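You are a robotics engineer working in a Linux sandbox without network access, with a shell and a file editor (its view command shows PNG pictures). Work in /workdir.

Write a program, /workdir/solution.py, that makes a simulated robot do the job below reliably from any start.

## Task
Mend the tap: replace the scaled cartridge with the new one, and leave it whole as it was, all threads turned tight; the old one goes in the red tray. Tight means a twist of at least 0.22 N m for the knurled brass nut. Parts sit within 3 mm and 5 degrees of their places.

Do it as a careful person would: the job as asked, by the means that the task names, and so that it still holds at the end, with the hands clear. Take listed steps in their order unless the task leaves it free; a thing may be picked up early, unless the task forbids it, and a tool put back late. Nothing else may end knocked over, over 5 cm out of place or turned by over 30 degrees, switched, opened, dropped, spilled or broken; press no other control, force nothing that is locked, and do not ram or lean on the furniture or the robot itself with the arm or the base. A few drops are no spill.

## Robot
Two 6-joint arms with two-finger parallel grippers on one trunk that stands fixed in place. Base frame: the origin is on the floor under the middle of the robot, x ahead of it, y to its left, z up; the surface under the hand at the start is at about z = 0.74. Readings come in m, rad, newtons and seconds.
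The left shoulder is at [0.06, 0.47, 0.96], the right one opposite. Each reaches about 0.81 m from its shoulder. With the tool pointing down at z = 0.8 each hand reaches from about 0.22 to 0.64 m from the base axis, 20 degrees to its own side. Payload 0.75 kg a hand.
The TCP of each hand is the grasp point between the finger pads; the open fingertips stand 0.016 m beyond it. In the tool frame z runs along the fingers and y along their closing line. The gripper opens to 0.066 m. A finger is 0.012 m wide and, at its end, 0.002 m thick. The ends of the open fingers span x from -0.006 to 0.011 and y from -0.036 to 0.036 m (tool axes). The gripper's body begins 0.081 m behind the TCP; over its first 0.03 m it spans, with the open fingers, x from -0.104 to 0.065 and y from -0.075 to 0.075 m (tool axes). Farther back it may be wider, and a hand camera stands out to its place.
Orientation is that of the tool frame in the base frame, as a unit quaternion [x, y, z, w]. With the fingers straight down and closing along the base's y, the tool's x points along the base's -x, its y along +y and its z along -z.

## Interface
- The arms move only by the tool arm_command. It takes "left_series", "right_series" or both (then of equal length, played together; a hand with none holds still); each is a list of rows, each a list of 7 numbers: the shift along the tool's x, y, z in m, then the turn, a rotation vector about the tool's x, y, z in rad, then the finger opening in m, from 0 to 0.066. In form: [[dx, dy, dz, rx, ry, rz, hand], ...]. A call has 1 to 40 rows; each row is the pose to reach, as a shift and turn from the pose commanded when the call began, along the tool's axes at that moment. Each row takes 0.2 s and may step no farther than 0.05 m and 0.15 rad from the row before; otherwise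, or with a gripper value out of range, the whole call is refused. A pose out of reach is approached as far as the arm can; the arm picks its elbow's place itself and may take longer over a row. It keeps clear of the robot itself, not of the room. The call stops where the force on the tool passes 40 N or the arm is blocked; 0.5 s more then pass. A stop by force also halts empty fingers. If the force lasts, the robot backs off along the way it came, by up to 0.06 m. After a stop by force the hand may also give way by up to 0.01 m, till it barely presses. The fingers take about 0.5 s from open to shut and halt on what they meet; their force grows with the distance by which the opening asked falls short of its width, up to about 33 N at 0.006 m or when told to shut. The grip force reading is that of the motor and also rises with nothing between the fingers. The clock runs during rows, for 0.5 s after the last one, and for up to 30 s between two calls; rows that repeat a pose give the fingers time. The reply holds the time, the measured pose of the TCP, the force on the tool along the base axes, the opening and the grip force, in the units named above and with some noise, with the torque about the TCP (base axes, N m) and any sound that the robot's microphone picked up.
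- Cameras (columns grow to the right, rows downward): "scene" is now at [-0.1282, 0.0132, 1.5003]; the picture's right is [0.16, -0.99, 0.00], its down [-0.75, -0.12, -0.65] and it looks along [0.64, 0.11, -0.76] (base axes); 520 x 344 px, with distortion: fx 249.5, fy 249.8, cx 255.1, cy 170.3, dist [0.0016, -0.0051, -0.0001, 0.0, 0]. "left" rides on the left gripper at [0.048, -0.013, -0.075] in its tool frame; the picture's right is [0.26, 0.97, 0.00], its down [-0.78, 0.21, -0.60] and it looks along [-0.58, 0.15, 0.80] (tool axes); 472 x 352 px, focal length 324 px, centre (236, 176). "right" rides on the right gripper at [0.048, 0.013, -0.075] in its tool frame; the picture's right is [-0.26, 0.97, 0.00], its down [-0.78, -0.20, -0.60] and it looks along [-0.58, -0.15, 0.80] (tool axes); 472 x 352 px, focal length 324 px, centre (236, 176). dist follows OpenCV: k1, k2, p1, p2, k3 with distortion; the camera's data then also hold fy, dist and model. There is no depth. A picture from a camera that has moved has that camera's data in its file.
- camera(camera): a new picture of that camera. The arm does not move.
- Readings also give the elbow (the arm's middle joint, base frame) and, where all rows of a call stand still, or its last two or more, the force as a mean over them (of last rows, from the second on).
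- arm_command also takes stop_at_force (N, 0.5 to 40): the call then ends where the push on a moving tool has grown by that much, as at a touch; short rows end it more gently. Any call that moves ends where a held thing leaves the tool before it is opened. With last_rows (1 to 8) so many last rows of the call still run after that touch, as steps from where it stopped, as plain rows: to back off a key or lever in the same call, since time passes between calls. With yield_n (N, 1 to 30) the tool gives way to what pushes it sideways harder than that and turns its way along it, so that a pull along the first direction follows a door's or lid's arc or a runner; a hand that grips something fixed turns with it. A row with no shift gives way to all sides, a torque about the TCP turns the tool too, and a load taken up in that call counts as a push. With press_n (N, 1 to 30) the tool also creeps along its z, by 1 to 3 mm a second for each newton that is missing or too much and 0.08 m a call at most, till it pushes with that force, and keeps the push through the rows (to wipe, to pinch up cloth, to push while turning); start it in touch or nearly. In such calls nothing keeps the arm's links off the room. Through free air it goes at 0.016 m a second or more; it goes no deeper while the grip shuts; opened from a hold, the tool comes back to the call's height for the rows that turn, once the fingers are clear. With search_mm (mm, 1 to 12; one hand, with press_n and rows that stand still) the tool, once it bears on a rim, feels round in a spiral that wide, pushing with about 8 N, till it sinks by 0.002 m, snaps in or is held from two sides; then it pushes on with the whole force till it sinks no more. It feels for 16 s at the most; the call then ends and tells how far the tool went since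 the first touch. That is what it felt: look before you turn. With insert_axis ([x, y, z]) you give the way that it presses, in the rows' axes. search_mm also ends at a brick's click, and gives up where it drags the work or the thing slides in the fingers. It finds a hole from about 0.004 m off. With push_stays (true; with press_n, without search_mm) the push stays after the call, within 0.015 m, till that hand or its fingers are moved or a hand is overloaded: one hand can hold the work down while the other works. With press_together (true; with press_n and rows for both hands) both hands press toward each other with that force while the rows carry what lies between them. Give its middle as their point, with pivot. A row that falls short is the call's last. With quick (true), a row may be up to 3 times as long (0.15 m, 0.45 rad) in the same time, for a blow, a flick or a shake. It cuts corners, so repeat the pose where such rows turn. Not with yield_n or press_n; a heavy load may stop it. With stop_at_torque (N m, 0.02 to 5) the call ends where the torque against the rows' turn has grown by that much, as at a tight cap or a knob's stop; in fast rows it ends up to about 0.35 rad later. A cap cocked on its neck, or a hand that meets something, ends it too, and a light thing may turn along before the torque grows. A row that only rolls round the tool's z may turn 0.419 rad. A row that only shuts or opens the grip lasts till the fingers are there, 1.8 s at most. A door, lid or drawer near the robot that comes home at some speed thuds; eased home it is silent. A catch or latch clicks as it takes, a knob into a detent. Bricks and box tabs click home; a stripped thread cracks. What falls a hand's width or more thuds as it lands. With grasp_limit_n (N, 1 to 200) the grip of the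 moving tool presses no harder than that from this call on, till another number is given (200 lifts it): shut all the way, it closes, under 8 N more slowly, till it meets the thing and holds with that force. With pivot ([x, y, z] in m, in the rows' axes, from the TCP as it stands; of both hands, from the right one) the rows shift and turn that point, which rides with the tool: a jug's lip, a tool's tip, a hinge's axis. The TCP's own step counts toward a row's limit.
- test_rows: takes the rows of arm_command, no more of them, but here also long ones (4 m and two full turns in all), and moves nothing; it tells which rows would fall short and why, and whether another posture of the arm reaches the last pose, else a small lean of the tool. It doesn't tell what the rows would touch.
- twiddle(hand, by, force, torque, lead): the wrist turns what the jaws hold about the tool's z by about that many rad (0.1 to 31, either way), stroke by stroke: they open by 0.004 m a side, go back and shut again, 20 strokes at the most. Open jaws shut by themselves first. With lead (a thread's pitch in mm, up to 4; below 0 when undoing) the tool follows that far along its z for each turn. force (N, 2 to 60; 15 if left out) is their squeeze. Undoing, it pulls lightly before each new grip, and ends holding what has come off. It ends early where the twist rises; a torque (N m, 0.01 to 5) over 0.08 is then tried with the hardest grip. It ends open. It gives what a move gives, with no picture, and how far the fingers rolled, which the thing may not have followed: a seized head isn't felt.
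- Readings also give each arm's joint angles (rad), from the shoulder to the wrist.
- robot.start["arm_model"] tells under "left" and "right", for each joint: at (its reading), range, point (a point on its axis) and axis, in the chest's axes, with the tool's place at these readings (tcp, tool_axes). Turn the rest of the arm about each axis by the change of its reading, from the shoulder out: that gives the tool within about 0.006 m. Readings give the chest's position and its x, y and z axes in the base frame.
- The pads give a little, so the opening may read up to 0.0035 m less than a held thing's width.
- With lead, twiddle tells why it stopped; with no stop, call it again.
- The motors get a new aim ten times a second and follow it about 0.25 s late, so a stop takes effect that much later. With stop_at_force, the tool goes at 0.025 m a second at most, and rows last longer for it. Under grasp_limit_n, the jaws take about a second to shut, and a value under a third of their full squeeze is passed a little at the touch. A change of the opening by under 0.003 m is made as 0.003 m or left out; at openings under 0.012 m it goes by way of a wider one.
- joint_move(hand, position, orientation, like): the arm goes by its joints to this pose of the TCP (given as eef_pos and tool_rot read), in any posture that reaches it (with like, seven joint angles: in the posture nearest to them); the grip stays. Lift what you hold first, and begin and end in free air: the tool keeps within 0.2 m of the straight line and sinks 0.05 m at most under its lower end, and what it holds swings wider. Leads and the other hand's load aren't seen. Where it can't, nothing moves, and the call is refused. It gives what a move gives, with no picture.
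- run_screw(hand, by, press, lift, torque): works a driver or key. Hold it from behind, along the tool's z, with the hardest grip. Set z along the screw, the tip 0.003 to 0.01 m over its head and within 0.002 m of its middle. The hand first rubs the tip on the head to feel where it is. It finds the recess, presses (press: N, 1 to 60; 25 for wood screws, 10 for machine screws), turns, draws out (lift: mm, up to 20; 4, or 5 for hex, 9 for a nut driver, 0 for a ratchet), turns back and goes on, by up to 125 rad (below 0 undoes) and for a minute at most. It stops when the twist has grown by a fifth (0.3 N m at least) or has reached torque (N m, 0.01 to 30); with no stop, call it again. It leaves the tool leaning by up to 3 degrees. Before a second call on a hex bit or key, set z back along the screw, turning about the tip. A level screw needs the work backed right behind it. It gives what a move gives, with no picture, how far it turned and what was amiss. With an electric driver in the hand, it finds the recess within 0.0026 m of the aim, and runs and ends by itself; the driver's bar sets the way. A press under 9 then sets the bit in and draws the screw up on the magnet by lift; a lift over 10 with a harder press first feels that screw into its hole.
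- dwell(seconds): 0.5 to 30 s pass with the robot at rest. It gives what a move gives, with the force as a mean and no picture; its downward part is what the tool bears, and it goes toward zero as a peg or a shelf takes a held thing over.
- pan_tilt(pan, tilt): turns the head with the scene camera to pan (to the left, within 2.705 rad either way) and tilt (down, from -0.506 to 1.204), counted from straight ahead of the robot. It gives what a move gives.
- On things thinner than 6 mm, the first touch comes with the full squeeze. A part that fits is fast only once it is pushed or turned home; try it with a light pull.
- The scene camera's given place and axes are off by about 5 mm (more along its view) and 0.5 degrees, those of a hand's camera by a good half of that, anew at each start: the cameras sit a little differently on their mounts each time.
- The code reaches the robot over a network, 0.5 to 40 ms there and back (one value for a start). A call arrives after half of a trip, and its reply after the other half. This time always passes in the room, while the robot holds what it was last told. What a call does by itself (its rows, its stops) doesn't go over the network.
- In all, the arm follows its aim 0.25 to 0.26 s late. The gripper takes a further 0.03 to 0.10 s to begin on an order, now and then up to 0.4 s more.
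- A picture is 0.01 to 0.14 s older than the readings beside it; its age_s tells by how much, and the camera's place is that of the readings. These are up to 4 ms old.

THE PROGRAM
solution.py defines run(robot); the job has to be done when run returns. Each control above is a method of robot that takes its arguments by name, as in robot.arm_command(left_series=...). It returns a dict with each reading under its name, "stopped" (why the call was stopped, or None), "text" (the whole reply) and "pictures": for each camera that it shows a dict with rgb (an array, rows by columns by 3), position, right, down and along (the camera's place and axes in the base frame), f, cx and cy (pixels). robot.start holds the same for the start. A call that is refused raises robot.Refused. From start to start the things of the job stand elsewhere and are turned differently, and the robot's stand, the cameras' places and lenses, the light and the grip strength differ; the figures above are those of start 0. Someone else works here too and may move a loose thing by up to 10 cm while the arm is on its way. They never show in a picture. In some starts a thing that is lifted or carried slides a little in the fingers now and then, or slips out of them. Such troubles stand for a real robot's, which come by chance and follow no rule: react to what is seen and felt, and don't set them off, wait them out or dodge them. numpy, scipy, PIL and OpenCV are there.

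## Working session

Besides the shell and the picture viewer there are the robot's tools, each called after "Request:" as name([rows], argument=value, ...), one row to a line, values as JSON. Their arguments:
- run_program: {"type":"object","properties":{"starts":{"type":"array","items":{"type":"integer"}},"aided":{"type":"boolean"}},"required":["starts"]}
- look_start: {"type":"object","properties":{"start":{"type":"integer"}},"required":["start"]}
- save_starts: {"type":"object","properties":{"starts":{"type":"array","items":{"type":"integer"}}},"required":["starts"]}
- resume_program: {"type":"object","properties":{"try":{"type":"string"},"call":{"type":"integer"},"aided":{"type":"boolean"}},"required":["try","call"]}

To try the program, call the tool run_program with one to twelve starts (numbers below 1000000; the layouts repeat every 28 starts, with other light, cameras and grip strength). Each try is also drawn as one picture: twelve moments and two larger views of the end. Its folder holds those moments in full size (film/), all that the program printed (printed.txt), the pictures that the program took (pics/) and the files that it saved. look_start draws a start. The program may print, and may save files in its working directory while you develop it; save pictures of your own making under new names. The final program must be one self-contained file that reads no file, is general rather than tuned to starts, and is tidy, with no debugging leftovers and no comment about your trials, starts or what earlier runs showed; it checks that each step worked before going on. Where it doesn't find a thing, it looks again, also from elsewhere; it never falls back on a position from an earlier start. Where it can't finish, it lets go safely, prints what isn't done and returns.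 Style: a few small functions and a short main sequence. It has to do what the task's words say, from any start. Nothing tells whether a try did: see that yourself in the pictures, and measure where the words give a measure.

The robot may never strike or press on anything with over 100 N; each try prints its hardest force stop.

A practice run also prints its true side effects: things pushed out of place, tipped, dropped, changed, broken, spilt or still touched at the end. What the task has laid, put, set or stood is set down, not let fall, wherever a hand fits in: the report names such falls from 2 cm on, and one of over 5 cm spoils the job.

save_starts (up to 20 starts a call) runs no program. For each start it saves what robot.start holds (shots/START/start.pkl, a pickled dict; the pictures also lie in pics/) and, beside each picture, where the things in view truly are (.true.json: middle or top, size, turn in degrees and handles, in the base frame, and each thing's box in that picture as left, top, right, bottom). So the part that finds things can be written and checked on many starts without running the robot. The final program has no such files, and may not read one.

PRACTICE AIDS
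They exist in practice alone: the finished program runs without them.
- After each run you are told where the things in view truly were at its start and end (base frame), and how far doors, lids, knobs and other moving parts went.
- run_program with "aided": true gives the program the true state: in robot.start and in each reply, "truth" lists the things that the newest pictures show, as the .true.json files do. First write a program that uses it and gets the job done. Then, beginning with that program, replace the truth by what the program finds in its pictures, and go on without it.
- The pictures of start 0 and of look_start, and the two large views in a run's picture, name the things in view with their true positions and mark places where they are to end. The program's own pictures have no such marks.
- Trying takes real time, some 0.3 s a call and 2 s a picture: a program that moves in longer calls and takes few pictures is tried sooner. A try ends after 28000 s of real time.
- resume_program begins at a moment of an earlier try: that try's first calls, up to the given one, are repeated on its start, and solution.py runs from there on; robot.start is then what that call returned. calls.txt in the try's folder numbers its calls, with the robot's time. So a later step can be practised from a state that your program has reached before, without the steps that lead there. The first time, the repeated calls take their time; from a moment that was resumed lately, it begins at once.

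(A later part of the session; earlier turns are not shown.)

```bash
cd /workdir; for s in 3; do sed -n '/STEP discard/,/CP s5/p' runs/024_start$s/printed.txt | cut -c1-190; done; sed -n '/STEP tighten/,/CP s8/p' runs/024_start5/printed.txt | cut -c1-170
```

```text
STEP discard old cartridge
   SEEN see old cartridge 0.66 p[ 0.6 -0.9 59. ] yaw-1.3 tilt[-0.1  0.4] moved[ 0.6 -0.9 -1. ] TRUTHERR[ 0.1 -0.9 -1. ] -1 truetilt 0 call 132
at t237.8 p[ -4.9  -1.1 127.4] tilt[32.2 -0.6] yaw-1.4 F[-8.5 -9.8  1.8] M[-0.24  0.12 -0.22] w26.6 ff0.1 err[-2.1 -0.3 -0.5] [ 0.2  0.2 -0.1]
   SEEN see old cartridge 0.56 p[ 1.  -0.8 59.1] yaw0.1 tilt[-0.2  0.4] moved[0.4 0.1 0. ] TRUTHERR[ 0.5 -0.8 -0.9] 0 truetilt 0 call 134
shut t239.6 p[ -4.3  -1.  127.1] tilt[32.3 -0.6] yaw-1.5 F[-8.1 -9.5  2.9] M[-0.15  0.13 -0.12] w7.8 ff32.4 err[-1.9 -0.1 -0.8] [ 0.2  0.1 -1.6]
lift t243.3 p[ -7.2  -1.6 137.5] tilt[30.4 -2.4] yaw-1.8 F[ 13.   19.2 -20.4] M[ 0.62 -0.26  0.16] w8.1 ff33.2
   SEEN hand old cartridge 0.33 p[-66.  215.8 105.2] yaw63.3 tilt[0.6 0.8] moved[ 0.1  0.9 -0.8] TRUTHERR[-2.6 -5.5 -1.8] -1 truetilt 13 call 142
   SEEN hand old cartridge 0.58 p[-60.8 227.4 104.8] yaw63.7 tilt[ -4.2 -10.8] moved[ 5.2 12.5 -1.1] TRUTHERR[ 2.5  6.  -2.2] -0 truetilt 13 call 142
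   SEEN hand old cartridge 0.58 p[-61.2 227.4 105.4] yaw64.3 tilt[ -4.2 -11.3] moved[ 4.8 12.6 -0.6] TRUTHERR[ 2.1  6.1 -1.6] 0 truetilt 13 call 142
  lower 12 t255.0 p[-75.8 198.1  86.7] tilt[11.4 19.1] yaw61.5 F[-0.7 -1.6  3.3] M[-0.34  0.15 -0.03] w7.8 ff33.1 err[ -8.9 -13.6  11.2] [0.3 0.  0.3]
  lower 9 t255.9 p[-74.6 198.   89.6] tilt[11.8 19.1] yaw61.2 F[-3.3 -3.3 -4.8] M[ 0.25 -0.08  0.01] w7.8 ff32.5 err[ -7.7 -13.6  14.2] [ 0.4 -0.3  0. ]
  lower 6 t256.8 p[-76.1 197.   83. ] tilt[11.5 19. ] yaw61.2 F[11.1 21.8 -3.8] M[-0.3   0.13  0.  ] w7.8 ff33.4 err[ -9.2 -14.7   7.6] [0.3 0.  0. ]
  lower 3 t257.7 p[-75.5 197.3  79. ] tilt[11.8 19.1] yaw61.2 F[ 9.1 17.8  7.7] M[-0.32  0.23  0.  ] w7.8 ff33.0 err[ -8.5 -14.4   3.5] [ 0.4 -0.3  0. ]
  lower -0 t258.6 p[-75.4 197.   79. ] tilt[11.7 19.1] yaw61.2 F[ -9.5 -18.6   2.9] M[ 0.18 -0.22 -0.02] w7.8 ff33.4 err[ -8.5 -14.7   3.5] [ 0.3 -0.2  0. ]
  lower -3 t259.6 p[-75.1 197.9  79. ] tilt[11.7 19.2] yaw61.2 F[ -9.3 -18.4   4.8] M[ 0.05 -0.13 -0.03] w7.8 ff32.6 err[ -8.1 -13.7   3.6] [ 0.5 -0.2  0. ]
  lower -6 t260.5 p[-75.  198.   78.9] tilt[11.7 19.2] yaw61.2 F[ -7.4 -13.8   6.7] M[-0.44  0.11 -0.02] w7.8 ff33.5 err[ -8.  -13.6   3.4] [ 0.5 -0.3  0. ]
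  lower -9 t261.4 p[-73.  202.3  76.2] tilt[12.4 20.5] yaw61.2 F[10.3 17.7 10.3] M[-0.38  0.26  0.01] w7.8 ff33.2 err[-6.1 -9.3  0.7] [ 1.9 -1.   0.1]
  lower -12 t262.3 p[-73.7 200.8  76.3] tilt[12.1 19.9] yaw61.2 F[ -8.5 -15.1   7.2] M[ 0.17 -0.14  0.  ] w7.8 ff33.5 err[ -6.7 -10.9   0.8] [ 1.3 -0.6  0. ]
  lower -15 t263.2 p[-72.9 202.1  74.7] tilt[12.3 20.3] yaw61.2 F[ 8.8 17.5 11. ] M[-0.39  0.25  0.  ] w7.8 ff33.0 err[-5.9 -9.6 -0.7] [ 1.7 -0.9  0.1]
  lower -18 t264.1 p[-72.9 202.   74.6] tilt[12.3 20.3] yaw61.2 F[ -7.7 -13.8   7.9] M[ 0.11 -0.09  0.01] w7.8 ff33.5 err[-6.  -9.6 -0.9] [ 1.7 -0.9  0.1]
  lower -21 t265.1 p[-72.3 203.1  73.5] tilt[12.5 20.7] yaw61.2 F[10.2 18.2 12.6] M[-0.38  0.24 -0.02] w7.8 ff33.1 err[-5.3 -8.5 -2. ] [ 2.1 -1.1  0.1]
  lower -24 t266.0 p[-72.3 203.1  73.5] tilt[12.5 20.7] yaw61.2 F[-4.  -5.4 10.5] M[-0.11  0.06 -0.03] w7.8 ff32.5 err[-5.3 -8.5 -2. ] [ 2.1 -1.1  0.1]
   SEEN see old cartridge 0.57 p[-65.6 204.6  -2.1] yaw54.1 tilt[-0.1  0. ] moved[ 3.2 -4.9 -4.4] TRUTHERR[ 5.9  5.2 -9.1] -13 truetilt 12 call 160
STEP discard old cartridge
calib left 3 80.33333333333333 0.07243214280844809 [-0.01 -0.3  -0.09  1.58  0.55 -2.08] [-0.0005  0.0005 -0.0067] [ 0.4656 -0.0651  0.7475]
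CP s5 170
STEP tighten nut
   SEEN see nut 0.77 p[ 3.4 -2.2 81.3] yaw-0.8 tilt[ 3.  -0.1] moved[ 1.7 -1.6  2.1] TRUTHERR[ 0.4 -1.2  1.8] -108 truetilt 8 call 322
at t518.7 p[  4.6  -2.4 107. ] tilt[ 0.6 -0.2] yaw104.9 F[ 2.  -1.2  4.3] M[0.18 0.23 0.04] w64.7 ff0.0 err[ 1.2 -0.2  1.6] [-0.2 -0.6  0.1]
   SEEN see nut 0.68 p[ 2.7 -1.7 79.9] yaw-0.8 tilt[ 3.1 -0. ] moved[-0.7  0.5 -1.4] TRUTHERR[-0.3 -0.7  0.4] -108 truetilt 8 call 324
again t519.8 p[  3.1  -2.  104.8] tilt[ 0.2 -0.1] yaw105.1 F[ 1.3 -1.6  2.8] M[-0.13 -0.22  0.02] w64.7 ff0.0 err[ 0.4 -0.4  0.9] [-0.1 -0.2  0.2]
shut t521.6 p[  2.7  -2.2 104.8] tilt[ 0.2 -0.2] yaw105.1 F[ 1.4 -1.2  3.2] M[-0.14 -0.18  0.01] w45.6 ff33.3 err[ 0.1 -0.5  0.9] [-0.2 -0.2  0.2]
press t522.5 p[  2.4  -3.  103.8] tilt[ 0.1 -0.4] yaw104.9 F[ 4.3 -4.9 15.7] M[ 0.29  0.61 -0.12] w45.6 ff32.8 err[-0.3 -0.8 -1. ] [-0.2  0.  -0.1]
stroke t528.3 p[ -3.5  -3.4 102.4] tilt[-0.8 -0.1] yaw30.2 F[ 0.1 -0.1  2.4] M[ 0.08  0.03 -0.05] w45.6 ff32.6 err[-6.3 -1.2 -2.4] [ -0.3   0.6 -74.9] stopped in row 15 (
tight t529.2 p[ -3.5  -3.4 102.4] tilt[-0.8 -0.1] yaw30.0 F[-1.3  0.9 -0.1] M[-0.06 -0.15  0.04] w45.6 ff32.7 err[-6.2 -1.2 -2.4] [ -0.4   0.6 -75.1]
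tight t530.1 p[ -3.6  -3.3 102.4] tilt[-0.8 -0.1] yaw29.2 F[-1.2  1.5  1.1] M[-0.12 -0.15  0.06] w45.6 ff32.7 err[-6.3 -1.1 -2.4] [ -0.3   0.7 -75.8]
tight t531.0 p[ -3.6  -3.3 102.4] tilt[-0.8 -0.1] yaw28.7 F[-2.   2.   1.6] M[-0.12 -0.17  0.05] w45.6 ff32.7 err[-6.4 -1.1 -2.4] [ -0.3   0.7 -76.3]
tight t531.9 p[ -3.6  -3.2 102.4] tilt[-0.8 -0.1] yaw28.0 F[-2.1  1.1  1.1] M[-0.14 -0.21  0.06] w45.6 ff32.6 err[-6.3 -1.  -2.4] [ -0.4   0.7 -77. ]
tight t532.8 p[ -3.6  -3.1 102.4] tilt[-0.8 -0.1] yaw27.2 F[-2.5  1.   0.1] M[-0.16 -0.21  0.07] w45.6 ff32.9 err[-6.3 -0.9 -2.4] [ -0.4   0.7 -77.8]
tight t533.7 p[ -3.7  -3.1 102.4] tilt[-0.9 -0.1] yaw26.5 F[-2.1  2.  -0.5] M[-0.14 -0.21  0.08] w45.6 ff32.4 err[-6.4 -0.9 -2.4] [ -0.4   0.7 -78.5]
tight t534.6 p[ -3.7  -3.  102.4] tilt[-0.9 -0.1] yaw25.8 F[-2.3  2.9 -0.9] M[-0.13 -0.16  0.05] w45.6 ff32.1 err[-6.4 -0.8 -2.4] [ -0.4   0.7 -79.3]
tight t535.5 p[ -3.7  -3.  102.4] tilt[-0.9 -0.1] yaw25.1 F[-5.5  5.1 -0.9] M[-0.22 -0.16  0.08] w45.6 ff32.8 err[-6.4 -0.8 -2.4] [ -0.4   0.7 -80. ]
tight t536.4 p[ -3.7  -3.  102.4] tilt[-0.9 -0. ] yaw24.4 F[-5.8  4.8 -1.3] M[-0.17 -0.2   0.08] w45.6 ff32.8 err[-6.4 -0.8 -2.4] [ -0.4   0.7 -80.7]
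tight t537.3 p[ -3.8  -3.  102.4] tilt[-0.9 -0. ] yaw23.9 F[-4.4  4.6 -1.9] M[-0.16 -0.24  0.04] w45.6 ff32.4 err[-6.5 -0.8 -2.4] [ -0.4   0.7 -81.1]
tight t538.2 p[ -3.9  -2.9 102.4] tilt[-0.9 -0. ] yaw23.2 F[-8.4  8.  -1.4] M[-0.23 -0.21  0.01] w45.6 ff32.6 err[-6.6 -0.7 -2.4] [ -0.4   0.8 -81.9]
tight t539.1 p[ -3.5  -2.7 102.4] tilt[-0.9 -0. ] yaw22.2 F[-5.   4.8 -1.1] M[-0.2  -0.24  0.04] w45.6 ff32.6 err[-6.3 -0.4 -2.4] [ -0.5   0.8 -82.8]
tight t540.0 p[ -3.6  -2.6 102.4] tilt[-1.   0.1] yaw21.9 F[-8.3  7.9 -1.8] M[-0.2  -0.18  0.05] w45.6 ff32.7 err[-6.4 -0.4 -2.4] [ -0.4   0.8 -83.1]
tight t541.0 p[ -3.   -2.8 102.3] tilt[-0.7  0. ] yaw21.3 F[ 2.9 -2.1  0.2] M[0.12 0.28 0.02] w45.6 ff33.2 err[-5.7 -0.6 -2.5] [ -0.3   0.6 -83.7]
tight t541.9 p[ -3.1  -2.8 102.3] tilt[-0.7  0.1] yaw20.5 F[-0.3  1.6 -0.8] M[-0.05 -0.08  0.02] w45.6 ff32.7 err[-5.8 -0.6 -2.5] [ -0.3   0.6 -84.5]
tight t542.8 p[ -3.   -2.8 102.3] tilt[-0.7  0.1] yaw19.8 F[-0.6  1.9 -0.4] M[-0.08 -0.07  0.02] w45.6 ff32.6 err[-5.7 -0.6 -2.5] [ -0.2   0.6 -85.2]
tight t543.7 p[ -3.   -2.8 102.3] tilt[-0.7  0.1] yaw19.2 F[-0.8  1.3 -0.8] M[-0.1  -0.14  0.  ] w45.6 ff32.8 err[-5.7 -0.6 -2.5] [ -0.2   0.6 -85.8]
tight t544.6 p[ -3.   -2.7 102.3] tilt[-0.7  0.1] yaw18.6 F[-1.7  2.3 -0.7] M[-0.16 -0.2   0.09] w45.6 ff32.7 err[-5.7 -0.5 -2.5] [ -0.2   0.6 -86.4]
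tight t545.5 p[ -3.   -2.7 102.2] tilt[-0.8 -0.1] yaw17.4 F[ 8.1 -7.3  6.3] M[0.39 0.17 0.01] w45.6 ff32.5 err[-5.8 -0.5 -2.6] [ -0.5   0.6 -87.7]
tight t546.4 p[ -3.1  -2.6 102.2] tilt[-0.8 -0.1] yaw17.1 F[-2.5  1.3  1.9] M[-0.12 -0.21  0.05] w45.6 ff32.2 err[-5.8 -0.4 -2.6] [ -0.5   0.6 -88. ]
tight t547.3 p[ -3.2  -2.5 102.2] tilt[-0.9 -0. ] yaw16.3 F[-2.   1.4  1.1] M[-0.15 -0.18  0.05] w45.6 ff32.3 err[-5.9 -0.3 -2.6] [ -0.4   0.7 -88.8]
tight t548.2 p[ -3.3  -2.5 102.2] tilt[-0.9 -0. ] yaw15.5 F[-1.7  1.8  2. ] M[-0.12 -0.17  0.06] w45.6 ff32.0 err[-6.  -0.2 -2.6] [ -0.5   0.7 -89.6]
tight t549.1 p[ -3.4  -2.4 102.2] tilt[-0.9 -0. ] yaw14.8 F[-4.3  5.5  0.1] M[-0.15 -0.22  0.01] w45.6 ff32.4 err[-6.1 -0.1 -2.6] [ -0.5   0.7 -90.3]
tight t550.0 p[ -3.4  -2.4 102.2] tilt[-0.9  0. ] yaw14.0 F[-5.2  5.2 -0.3] M[-0.1  -0.23  0.03] w45.6 ff33.4 err[-6.1 -0.2 -2.6] [ -0.5   0.7 -91.1]
tight t550.9 p[ -3.4  -2.3 102.2] tilt[-0.9 -0. ] yaw13.3 F[-5.3  4.7 -1. ] M[-0.16 -0.2   0.  ] w45.6 ff33.4 err[-6.1 -0.1 -2.6] [ -0.5   0.7 -91.8]
   SEEN see nut 0.71 p[-2.7 -2.3 80.4] yaw0.3 tilt[-1.6 -0.1] moved[-2.7 -2.3  7.9] TRUTHERR[-0.7 -0.3  0.9] -17 truetilt 7 call 358
STEP tighten nut
   SEEN see nut 0.82 p[-0.9 -2.5 80.3] yaw0.2 tilt[-3.7 -2.7] moved[ 1.8 -0.2 -0.1] TRUTHERR[ 1.1 -0.5  0.8] -17 truetilt 7 call 361
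at t564.7 p[ -0.8  -4.5 105.7] tilt[ 0.1 -0. ] yaw104.7 F[ 2.1 -3.6  4.2] M[ 0.22  0.16 -0.04] w64.7 ff0.0 err[ 0.1 -2.   1.4] [-0.  -0.1 -0.2]
   SEEN see nut 0.74 p[-1.  -2.2 79.5] yaw0.1 tilt[-4.1 -3.4] moved[-0.1  0.3 -0.8] TRUTHERR[ 1.  -0.2  0. ] -17 truetilt 7 call 363
again t565.9 p[ -0.2  -3.7 104.7] tilt[ 0.1 -0. ] yaw104.5 F[ 2.4 -3.2  3.5] M[ 0.22  0.13 -0.01] w64.7 ff0.1 err[ 0.8 -1.5  1.1] [-0.  -0.1 -0.3]
shut t567.2 p[  0.2  -4.  103.3] tilt[ 0.1 -0.3] yaw104.8 F[ 5.9 -5.5  8.5] M[0.21 0.23 0.02] w45.6 ff32.7 err[ 1.2 -1.8 -0.2] [-0.3 -0.1 -0. ]
press t568.1 p[  0.3  -4.2 103.2] tilt[ 0.3 -0.2] yaw104.9 F[-8.2  8.5  7.8] M[0.2  0.38 0.01] w45.6 ff32.5 err[ 0.  -0.2 -0.1] [ 0.1 -0.2  0.1]
stroke t582.9 p[-0.  -0.6 98.7] tilt[-0.4  0.8] yaw167.5 F[-9.8 11.1  5.1] M[ 0.34  0.06 -0.01] w45.6 ff32.3 err[-0.2  3.4 -4.6] [ 1.2  0.1 62.6]
press t590.8 p[ 0.9 -6.4 97.4] tilt[ 0.1 -0.3] yaw104.5 F[ 10.7 -12.2  -4. ] M[0.28 0.19 0.07] w45.2 ff33.0 err[ 0.7 -2.4 -5.9] [ 0.1 -0.1 -0.3]
stroke t605.2 p[ 3.7 -1.4 96.7] tilt[ 0.6 -0.3] yaw166.8 F[  4.5  -2.4 -16.4] M[0.19 0.07 0.09] w45.2 ff33.8 err[ 3.5  2.6 -6.5] [-0.3 -0.1 62. ]
press t613.0 p[-0.  -3.8 98.4] tilt[ 0.1 -0.1] yaw104.6 F[-8.9  7.3  5.1] M[0.22 0.16 0.02] w45.6 ff33.0 err[-0.2  0.2 -4.9] [ 0.2 -0.  -0.2]
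stroke t636.1 p[ 3.9 -1.3 94.7] tilt[0.1 0.3] yaw167.3 F[-6.7  6.4  0.5] M[0.41 0.07 0.04] w45.2 ff31.0 err[ 3.7  2.7 -8.6] [ 0.5 -0.1 62.5]
press t643.9 p[ 0.7 -5.5 95. ] tilt[ 0.  -0.2] yaw104.7 F[  9.3 -11.1  -4.3] M[ 0.13 -0.19  0.04] w44.9 ff32.9 err[ 0.4 -1.5 -8.3] [ 0.2  0.  -0.1]
stroke t662.1 p[-0.1  6.  94.3] tilt[-0.8  1.3] yaw-93.5 F[0.  0.4 1.8] M[-0.14 -0.3  -0.17] w44.9 ff32.8 err[-0.3  9.9 -9. ] [  1.5  -1.2 161.6] stopped in row 20 (left 
tight t663.0 p[-0.1  6.  94.3] tilt[-0.8  1.3] yaw-93.5 F[-0.1  1.5  2.5] M[-0.03 -0.25  0.03] w44.9 ff31.8 err[-0.3 10.  -9. ] [  1.5  -1.2 161.6]
tight t663.9 p[-0.1  6.  94.3] tilt[-0.8  1.3] yaw-93.5 F[-0.5  0.7  2.6] M[-0.08 -0.27  0.08] w44.9 ff31.9 err[-0.3 10.  -9. ] [  1.5  -1.2 161.6]
tight t664.8 p[-0.1  6.1 94.3] tilt[-0.8  1.3] yaw-93.6 F[-2.6  1.8  2.7] M[-0.14 -0.37  0.34] w44.9 ff32.5 err[-0.3 10.1 -9. ] [  1.5  -1.2 161.6]
tight t665.7 p[-0.1  6.2 94.3] tilt[-0.9  1.4] yaw-94.0 F[-2.   2.5  2.4] M[-0.12 -0.32  0.36] w44.9 ff32.6 err[-0.3 10.2 -9. ] [  1.5  -1.2 161.1]
tight t666.6 p[-0.   6.3 94.3] tilt[-0.9  1.4] yaw-94.5 F[-4.8  5.3  2.4] M[-0.21 -0.49  0.35] w44.9 ff31.8 err[-0.2 10.3 -9. ] [  1.5  -1.2 160.6]
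tight t667.5 p[-0.   6.5 94.2] tilt[-0.9  1.4] yaw-95.2 F[-5.   5.4 -0.3] M[-0.22 -0.31  0.41] w44.9 ff32.1 err[-0.3 10.5 -9.1] [  1.6  -1.2 160. ]
tight t668.4 p[ 0.1  6.8 94.2] tilt[-0.9  1.4] yaw-96.0 F[-4.9  4.9  0.9] M[-0.17 -0.32  0.43] w44.5 ff32.2 err[-0.1 10.8 -9.1] [  1.7  -1.3 159.2]
   SEEN see nut 0.76 p[-0.2  1.4 74.2] yaw0.0 tilt[-0.1  0.1] moved[-0.2  1.4  1.7] TRUTHERR[-0.2  1.4  1.7] -11 truetilt 0 call 399
CP s8 400
```

```bash
cd /workdir; for s in 5 3 0; do sed -n '/STEP put_on nut/,/CP s7/p' runs/024_start$s/printed.txt | cut -c1-175 | tail -17; done;  sed -n '/STEP tighten/,/CP s8/p' runs/024_start3/printed.txt | cut -c1-150
```

```text
shut t483.3 p[ 39.  240.4  23.6] tilt[ 0.3 -0.1] yaw-88.0 F[-1.6  1.4  4.5] M[ 0.02 -0.1   0.  ] w45.6 ff33.1 err[1.5 0.9 0.7] [-0.1 -0.3  0.2]
lift t487.3 p[ 39.6 240.7  68.2] tilt[0.  0.2] yaw-87.9 F[-0.2  0.9 -8.2] M[-0.11 -0.28  0.04] w45.6 ff32.7
   SEEN hand nut 0.84 p[ -0.1   0.7 150.9] yaw-0.0 tilt[-1.  -0.5] moved[ 0.5 -0.6 -0. ] TRUTHERR[-1.1 -0.3 -0.6] -107 truetilt 1 call 304
   SEEN hand nut 0.84 p[ -0.1   0.8 151. ] yaw-0.0 tilt[-0.9 -0.9] moved[ 0.4 -0.5  0. ] TRUTHERR[-1.1 -0.2 -0.5] -107 truetilt 1 call 304
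   SEEN hand nut 0.83 p[ -0.1   0.9 151. ] yaw0.0 tilt[-0.9 -1. ] moved[ 0.4 -0.5  0. ] TRUTHERR[-1.1 -0.1 -0.5] -107 truetilt 1 call 304
  lower 60 t497.1 p[  0.2  -0.3 158.8] tilt[-0.7  0.2] yaw-0.1 F[ 3.1 -2.1  2.9] M[0.25 0.15 0.01] w45.6 ff33.0 err[ 1.  -0.9 61.6] [-0.  -0.3 -0.2]
  lower 52 t498.0 p[  0.5   0.8 150.9] tilt[-1.1  0.2] yaw0.3 F[ 1.8 -2.9  2.4] M[0.22 0.17 0.  ] w45.6 ff32.7 err[ 1.3  0.3 53.7] [-0.1  0.1  0.1]
  lower 44 t498.9 p[  1.    0.9 142.4] tilt[-1.   0.4] yaw0.2 F[ 2.  -1.3  2.9] M[ 0.16  0.25 -0.01] w45.6 ff33.2 err[ 1.8  0.4 45.2] [0.2 0.  0.1]
  lower 36 t499.8 p[  0.6   0.5 134.7] tilt[-0.9  0.3] yaw0.2 F[ 2.2 -1.1  3.5] M[ 0.2   0.15 -0.03] w45.6 ff32.7 err[ 1.5 -0.  37.5] [ 0.  -0.1 -0. ]
  lower 28 t500.7 p[  0.7  -0.2 127.3] tilt[-0.9  0.3] yaw0.1 F[ 2.9 -1.1  3.8] M[ 0.21  0.17 -0.02] w45.6 ff32.9 err[ 1.5 -0.7 30.1] [ 0.1 -0.1 -0.1]
  lower 20 t501.6 p[  0.7  -1.1 118.3] tilt[-0.9  0.3] yaw0.1 F[ 2.5 -2.1  2.9] M[ 0.21  0.19 -0.09] w45.6 ff32.1 err[ 1.5 -1.6 21.1] [ 0.1 -0.1 -0.1]
  lower 12 t502.5 p[  1.3  -1.3 109.6] tilt[-0.7  0.2] yaw0.3 F[ 1.4 -1.9  3.5] M[ 0.2   0.21 -0.08] w45.6 ff32.8 err[ 2.1 -1.8 12.4] [-0.1 -0.3  0.1]
  lower 9 t503.4 p[  0.6  -1.1 108.4] tilt[-0.9 -0. ] yaw0.2 F[ 10.2 -11.7  -2.7] M[0.13 0.27 0.  ] w45.6 ff32.9 err[ 1.4 -1.6 11.2] [-0.3 -0.1  0.1]
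  lower 6 t504.4 p[  1.1  -0.3 106.1] tilt[-0.7  0.1] yaw0.1 F[ 1.4 -1.1  5.2] M[ 0.11  0.31 -0.04] w45.6 ff32.5 err[ 1.9 -0.8  8.8] [-0.1 -0.3 -0.1]
  lower 3 t505.3 p[  1.6  -0.6 105.1] tilt[-0.5  0.1] yaw0.1 F[ 4.6 -2.5 13.3] M[ 0.41  0.31 -0.15] w45.6 ff32.7 err[ 2.4 -1.2  7.9] [-0.1 -0.5 -0.1]
   SEEN see nut 0.82 p[ 1.7 -0.6 79.3] yaw-0.6 tilt[ 5.  -0.1] moved[-0.9  0.6 -1.1] TRUTHERR[-1.3  0.4 -0.2] -108 truetilt 8 call 319
CP s7 320
shut t360.2 p[-131.4   59.8   23.3] tilt[-0.  -0.2] yaw134.5 F[-1.6 -2.5  1.3] M[-0.23  0.11  0.05] w45.6 ff33.3 err[-0.  -0.7  0.6] [-0.2  0.  -0.1]
lift t364.1 p[-132.8   59.7   65.5] tilt[-0.3 -0.3] yaw134.4 F[ 2.   1.8 -7.3] M[ 0.29 -0.17  0.01] w45.6 ff32.9
   SEEN hand nut 0.90 p[ -0.3  -0.8 149. ] yaw0.1 tilt[0.1 0.2] moved[-0.2  0.3  0.5] TRUTHERR[-1.3  0.2 -0.5] -109 truetilt 1 call 216
   SEEN hand nut 0.91 p[ -0.4  -0.6 149. ] yaw0.1 tilt[ 0.1 -0.3] moved[-0.2  0.5  0.5] TRUTHERR[-1.4  0.4 -0.5] -109 truetilt 1 call 216
   SEEN hand nut 0.87 p[ -0.4  -0.6 149.1] yaw1.7 tilt[ 0.2 -0.1] moved[-0.2  0.5  0.6] TRUTHERR[-1.4  0.4 -0.4] -107 truetilt 1 call 216
  lower 57 t375.3 p[  1.5  -0.1 155.6] tilt[0.1 0.1] yaw-0.2 F[17.  15.6  0.4] M[-0.27  0.21  0.04] w45.6 ff32.7 err[ 1.8  0.3 59. ] [ 0.  -0.3 -0.1]
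  lower 49 t376.2 p[ -0.2  -1.8 144.1] tilt[-0.3 -0.1] yaw-0.1 F[18.8 17.8 -1. ] M[-0.32  0.17  0.02] w45.6 ff32.7 err[ 0.1 -1.4 47.4] [-0.2  0.1 -0. ]
  lower 41 t377.1 p[  0.   -0.7 135.2] tilt[-0.2  0.2] yaw-0.2 F[2.5 2.3 3.7] M[-0.28  0.18  0.  ] w45.6 ff33.3 err[ 0.3 -0.4 38.6] [ 0.1 -0.  -0.1]
  lower 33 t378.0 p[  0.1  -0.7 127.5] tilt[-0.2  0.3] yaw-0.3 F[2.4 3.5 3.6] M[-0.32  0.19  0.  ] w45.6 ff33.0 err[ 0.4 -0.3 30.9] [ 0.2 -0.  -0.2]
  lower 25 t379.0 p[  0.5  -1.  119.6] tilt[-0.3 -0.2] yaw-0.1 F[2.4 1.4 3.3] M[-0.17  0.31 -0.02] w45.6 ff32.8 err[ 0.8 -0.6 23. ] [-0.3  0.1  0. ]
  lower 17 t379.9 p[ -0.5  -0.8 110.9] tilt[-0.3  0.1] yaw-0.1 F[4.4 3.2 3.6] M[-0.27  0.2   0.  ] w45.6 ff32.7 err[-0.2 -0.4 14.3] [-0.   0.1 -0. ]
  lower 9 t380.8 p[ -0.4  -0.7 105.2] tilt[-0.3  0.2] yaw-0.1 F[3.6 3.4 3.9] M[-0.26  0.19 -0.04] w45.6 ff33.1 err[-0.1 -0.4  8.5] [ 0.1  0.1 -0. ]
  lower 6 t381.7 p[ -0.8  -0.2 101.2] tilt[-0.4  0.1] yaw-0.1 F[-7.9 -7.5  3. ] M[-0.32  0.21 -0.03] w45.6 ff32.9 err[-0.5  0.1  4.5] [-0.   0.2 -0. ]
  lower 3 t382.7 p[ -0.6  -0.1 101.2] tilt[-0.3  0.1] yaw-0.1 F[2.5 2.4 8.9] M[-0.62  0.34 -0.02] w45.6 ff33.0 err[-0.3  0.3  4.6] [ 0.   0.1 -0. ]
  lower -0 t383.6 p[ -0.5  -0.1 101. ] tilt[-0.3  0.2] yaw-0.1 F[ 3.1  3.5 15.2] M[-0.54  0.27 -0.03] w45.6 ff33.2 err[-0.2  0.3  4.4] [ 0.1  0.1 -0. ]
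   SEEN see nut 0.90 p[-0.9  0.5 78.1] yaw-0.0 tilt[ 0.1 -0.1] moved[-0.6  0.2  1.2] TRUTHERR[-0.9  0.5  0.6] -109 truetilt 0 call 231
CP s7 232
   SEEN hand nut 0.86 p[ -1.3   0.3 148.8] yaw-0.0 tilt[ 0.3 -0.1] moved[-0.1 -0.5  0.2] TRUTHERR[-1.3 -0.7  0.3] -112 truetilt 1 call 207
   SEEN hand nut 0.86 p[ -1.4   0.4 148.8] yaw0.1 tilt[ 0.3 -0.2] moved[-0.2 -0.4  0.2] TRUTHERR[-1.4 -0.6  0.3] -112 truetilt 1 call 207
   SEEN hand nut 0.86 p[ -1.4   0.3 148.8] yaw2.1 tilt[ 0.3 -0.1] moved[-0.2 -0.5  0.2] TRUTHERR[-1.4 -0.7  0.3] -110 truetilt 1 call 207
  lower 54 t358.0 p[  2.8  -0.4 153. ] tilt[ 0.1 -0.1] yaw0.1 F[ 13.9 -18.6   1. ] M[ 0.25  0.15 -0.02] w45.6 ff33.0 err[ 0.1 -0.9 55.7] [-0.1 -0.1  0.1]
  lower 46 t358.9 p[  2.4   0.4 143.5] tilt[ 0.1 -0. ] yaw0.1 F[ 2.5 -2.3  3.7] M[0.18 0.22 0.  ] w45.6 ff33.0 err[-0.3 -0.1 46.1] [-0.1 -0.   0.1]
  lower 38 t359.8 p[  2.2   0.5 135.1] tilt[ 0. -0.] yaw0.1 F[ 2.5 -3.   2.3] M[0.2  0.25 0.02] w45.6 ff32.9 err[-0.5  0.1 37.8] [-0.  0.  0.]
  lower 30 t360.7 p[  2.8   0.6 127.3] tilt[ 0.1 -0.1] yaw0.1 F[ 2.3 -2.8  3.1] M[0.18 0.24 0.04] w45.6 ff32.6 err[ 0.1  0.1 30. ] [-0.1 -0.1  0. ]
  lower 22 t361.6 p[  2.8   0.6 119.4] tilt[ 0.1 -0.1] yaw0.1 F[ 2.3 -3.   1.8] M[0.2  0.25 0.03] w45.6 ff32.5 err[ 0.1  0.2 22.1] [-0.1 -0.1  0. ]
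  lower 14 t362.5 p[  2.9   0.6 111.4] tilt[ 0.1 -0.1] yaw0.1 F[ 1.5 -2.2  3.1] M[0.19 0.23 0.04] w45.6 ff32.4 err[ 0.2  0.1 14.1] [-0.1 -0.   0. ]
  lower 11 t363.4 p[  3.1   0.2 108.6] tilt[ 0.1 -0.1] yaw0.1 F[ 1.8 -2.   3.1] M[0.18 0.24 0.04] w45.6 ff33.2 err[ 0.4 -0.2 11.3] [-0.1 -0.1  0. ]
  lower 8 t364.4 p[  2.6   0.8 105.8] tilt[ 0.1 -0.1] yaw0.1 F[ 3.2 -5.3  4.9] M[ 0.26  0.24 -0.02] w45.6 ff33.1 err[-0.1  0.4  8.5] [-0.1 -0.   0. ]
  lower 5 t365.3 p[  2.5  -0.4 105. ] tilt[ 0.1 -0.3] yaw0.1 F[ 1.9 -1.2  7.3] M[ 0.38  0.47 -0.04] w45.6 ff32.6 err[-0.2 -0.9  7.7] [-0.3 -0.  -0. ]
  lower 2 t366.2 p[  1.8  -0.4 102.9] tilt[ 0.1 -0.2] yaw-0.2 F[-11.4  12.4   5.9] M[-0.25 -0.08  0.01] w45.6 ff32.9 err[-0.9 -0.9  5.6] [-0.2 -0.  -0.2]
  lower -1 t367.1 p[  1.8  -0.5 102.9] tilt[ 0.1 -0.2] yaw-0.0 F[-7.4  7.5  8.8] M[0.11 0.24 0.  ] w45.6 ff32.9 err[-0.9 -0.9  5.6] [-0.2 -0.1 -0.1]
  lower -4 t368.0 p[  1.8  -0.6 102.8] tilt[ 0.1 -0.2] yaw-0.0 F[-1.3  1.  12. ] M[ 0.32  0.27 -0.01] w45.6 ff32.9 err[-0.9 -1.   5.5] [-0.2 -0.1 -0.1]
   SEEN see nut 0.86 p[-1.4 -0.2 78.4] yaw-0.0 tilt[0.5 0. ] moved[-0.6  0.9  0.4] TRUTHERR[-1.4 -0.2  0.9] -112 truetilt 0 call 224
CP s7 225
STEP tighten nut
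   SEEN see nut 0.89 p[ 1.3 -0.1 78.1] yaw-0.0 tilt[-0.2 -0. ] moved[ 2.1 -0.6 -0. ] TRUTHERR[ 1.3 -0.1  0.6] -109 truetilt 0 call 234
at t400.2 p[ -1.8   1.9 103.6] tilt[0.2 0.3] yaw-165.5 F[2.7 3.1 3.4] M[-0.28  0.15 -0.01] w64.5 ff0.1 err[-3.1  2.   1.5] [ 0.3 -0.2  0.4]
   SEEN see nut 0.88 p[ 1.6 -0.4 77.1] yaw-0.0 tilt[-0.1 -0. ] moved[ 0.4 -0.3 -1. ] TRUTHERR[ 1.6 -0.4 -0.4] -109 truetilt 0 call 236
again t401.5 p[  1.1  -1.3 102.6] tilt[0.1 0.2] yaw-165.8 F[ -9.9 -10.   -0.3] M[ 0.12 -0.11 -0.02] w64.5 ff0.0 err[-0.5 -0.9  1.5] [ 0.2 -0.1  0.1]
shut t402.8 p[  0.6  -0.4 102.1] tilt[0.  0.3] yaw-166.0 F[-12.  -10.2   0.8] M[ 0.05 -0.07 -0.02] w45.8 ff33.0 err[-1.1 -0.   1. ] [ 0.3 -0.  -0.2]
press t403.8 p[  0.8  -0.2 101.9] tilt[0.2 0.2] yaw-165.9 F[-1.6 -0.3 10.9] M[-0.08  0.36  0.07] w45.8 ff33.1 err[ 0.3  0.2 -0.2] [-0.1 -0.2  0.1]
stroke t415.8 p[  0.5  -0.4 100.2] tilt[ 0.3 -0.1] yaw-103.4 F[-11.2 -12.    4.8] M[-0.31  0.29  0.06] w45.6 ff32.5 err[-0.1 -0.1 -1.9] [-0.5 -0.3 62.
press t423.7 p[ 1.  -0.4 95.1] tilt[ 0.3 -0. ] yaw-164.4 F[11.5 12.4  9.6] M[-0.5   0.12 -0.02] w45.6 ff33.2 err[ 0.4  0.  -7. ] [-0.3 -0.2  1.6]
stroke t435.7 p[ 0.6 -0.2 94.2] tilt[-0.1  0.1] yaw-101.7 F[-9.5 -8.5 -0.7] M[ 0.11 -0.23  0.03] w45.6 ff33.0 err[ 0.   0.2 -7.9] [-0.2 -0.1 64.3]
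press t443.6 p[ 0.1 -0.5 93.6] tilt[0.1 0.3] yaw-164.7 F[17.1 16.8 -2.8] M[-0.37  0.28 -0.02] w46.1 ff32.8 err[-0.5 -0.1 -8.5] [ 0.  -0.1  1.3]
stroke t463.2 p[ 0.3 -0.6 95.6] tilt[0.5 0.1] yaw-102.4 F[-1.  -1.3 -9.1] M[ 0.28 -0.44  0.06] w45.6 ff31.3 err[-0.2 -0.2 -6.5] [-0.4 -0.6 63.6]
press t471.1 p[ 1.7 -0.3 99.3] tilt[0.5 0.2] yaw-163.9 F[-7.3 -6.6  8.6] M[-0.62  0.11 -0.07] w45.8 ff32.5 err[ 1.2  0.1 -2.8] [-0.  -0.5  2.1]
stroke t485.5 p[ 0.1 -0.4 96.2] tilt[-0.1 -0.1] yaw-3.6 F[-7.4 -6.9 -0.2] M[ 0.13 -0.34 -0.44] w45.6 ff32.5 err[-0.5  0.  -5.9] [ -0.   -0.2 162.5] st
tight t486.4 p[ 0.1 -0.4 96.2] tilt[-0.  -0.1] yaw-3.4 F[-7.9 -7.2  0.5] M[ 0.18 -0.32 -0.2 ] w45.6 ff32.2 err[-0.4  0.  -5.9] [ -0.1  -0.2 162.6]
tight t487.3 p[ 0.1 -0.4 96.2] tilt[-0.  -0.1] yaw-3.4 F[-6.5 -4.2 -0.3] M[ 0.05 -0.18 -0.05] w45.6 ff32.1 err[-0.4  0.  -5.9] [ -0.1  -0.2 162.6]
tight t488.2 p[ 0.1 -0.4 96.2] tilt[-0.  -0.1] yaw-3.4 F[-5.6 -5.   0. ] M[ 0.06 -0.14  0.11] w45.6 ff31.7 err[-0.4  0.  -5.9] [ -0.1  -0.2 162.6]
tight t489.1 p[ 0.1 -0.4 96.2] tilt[-0.  -0.1] yaw-3.4 F[-5.4 -4.6  0. ] M[ 0.06 -0.08  0.23] w45.6 ff32.3 err[-0.4  0.  -5.9] [ -0.1  -0.2 162.6]
tight t490.1 p[ 0.1 -0.3 96.2] tilt[-0.  -0.1] yaw-3.4 F[-13.1 -13.6   0.6] M[ 0.39 -0.29  0.4 ] w45.6 ff31.7 err[-0.5  0.  -5.9] [ -0.1  -0.2 162.6]
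tight t491.0 p[-0.1 -0.3 96.2] tilt[-0.  -0.1] yaw-4.1 F[-12.5 -12.8  -1.7] M[ 0.26 -0.17  0.46] w45.6 ff32.0 err[-0.6  0.1 -5.8] [ -0.1  -0.1 162. ]
   SEEN see nut 0.86 p[-1.1  0.8 73.7] yaw-0.0 tilt[0. 0.] moved[-1.1  0.8  1.2] TRUTHERR[-1.1  0.8  1.2] -109 truetilt 0 call 271
CP s8 272
```

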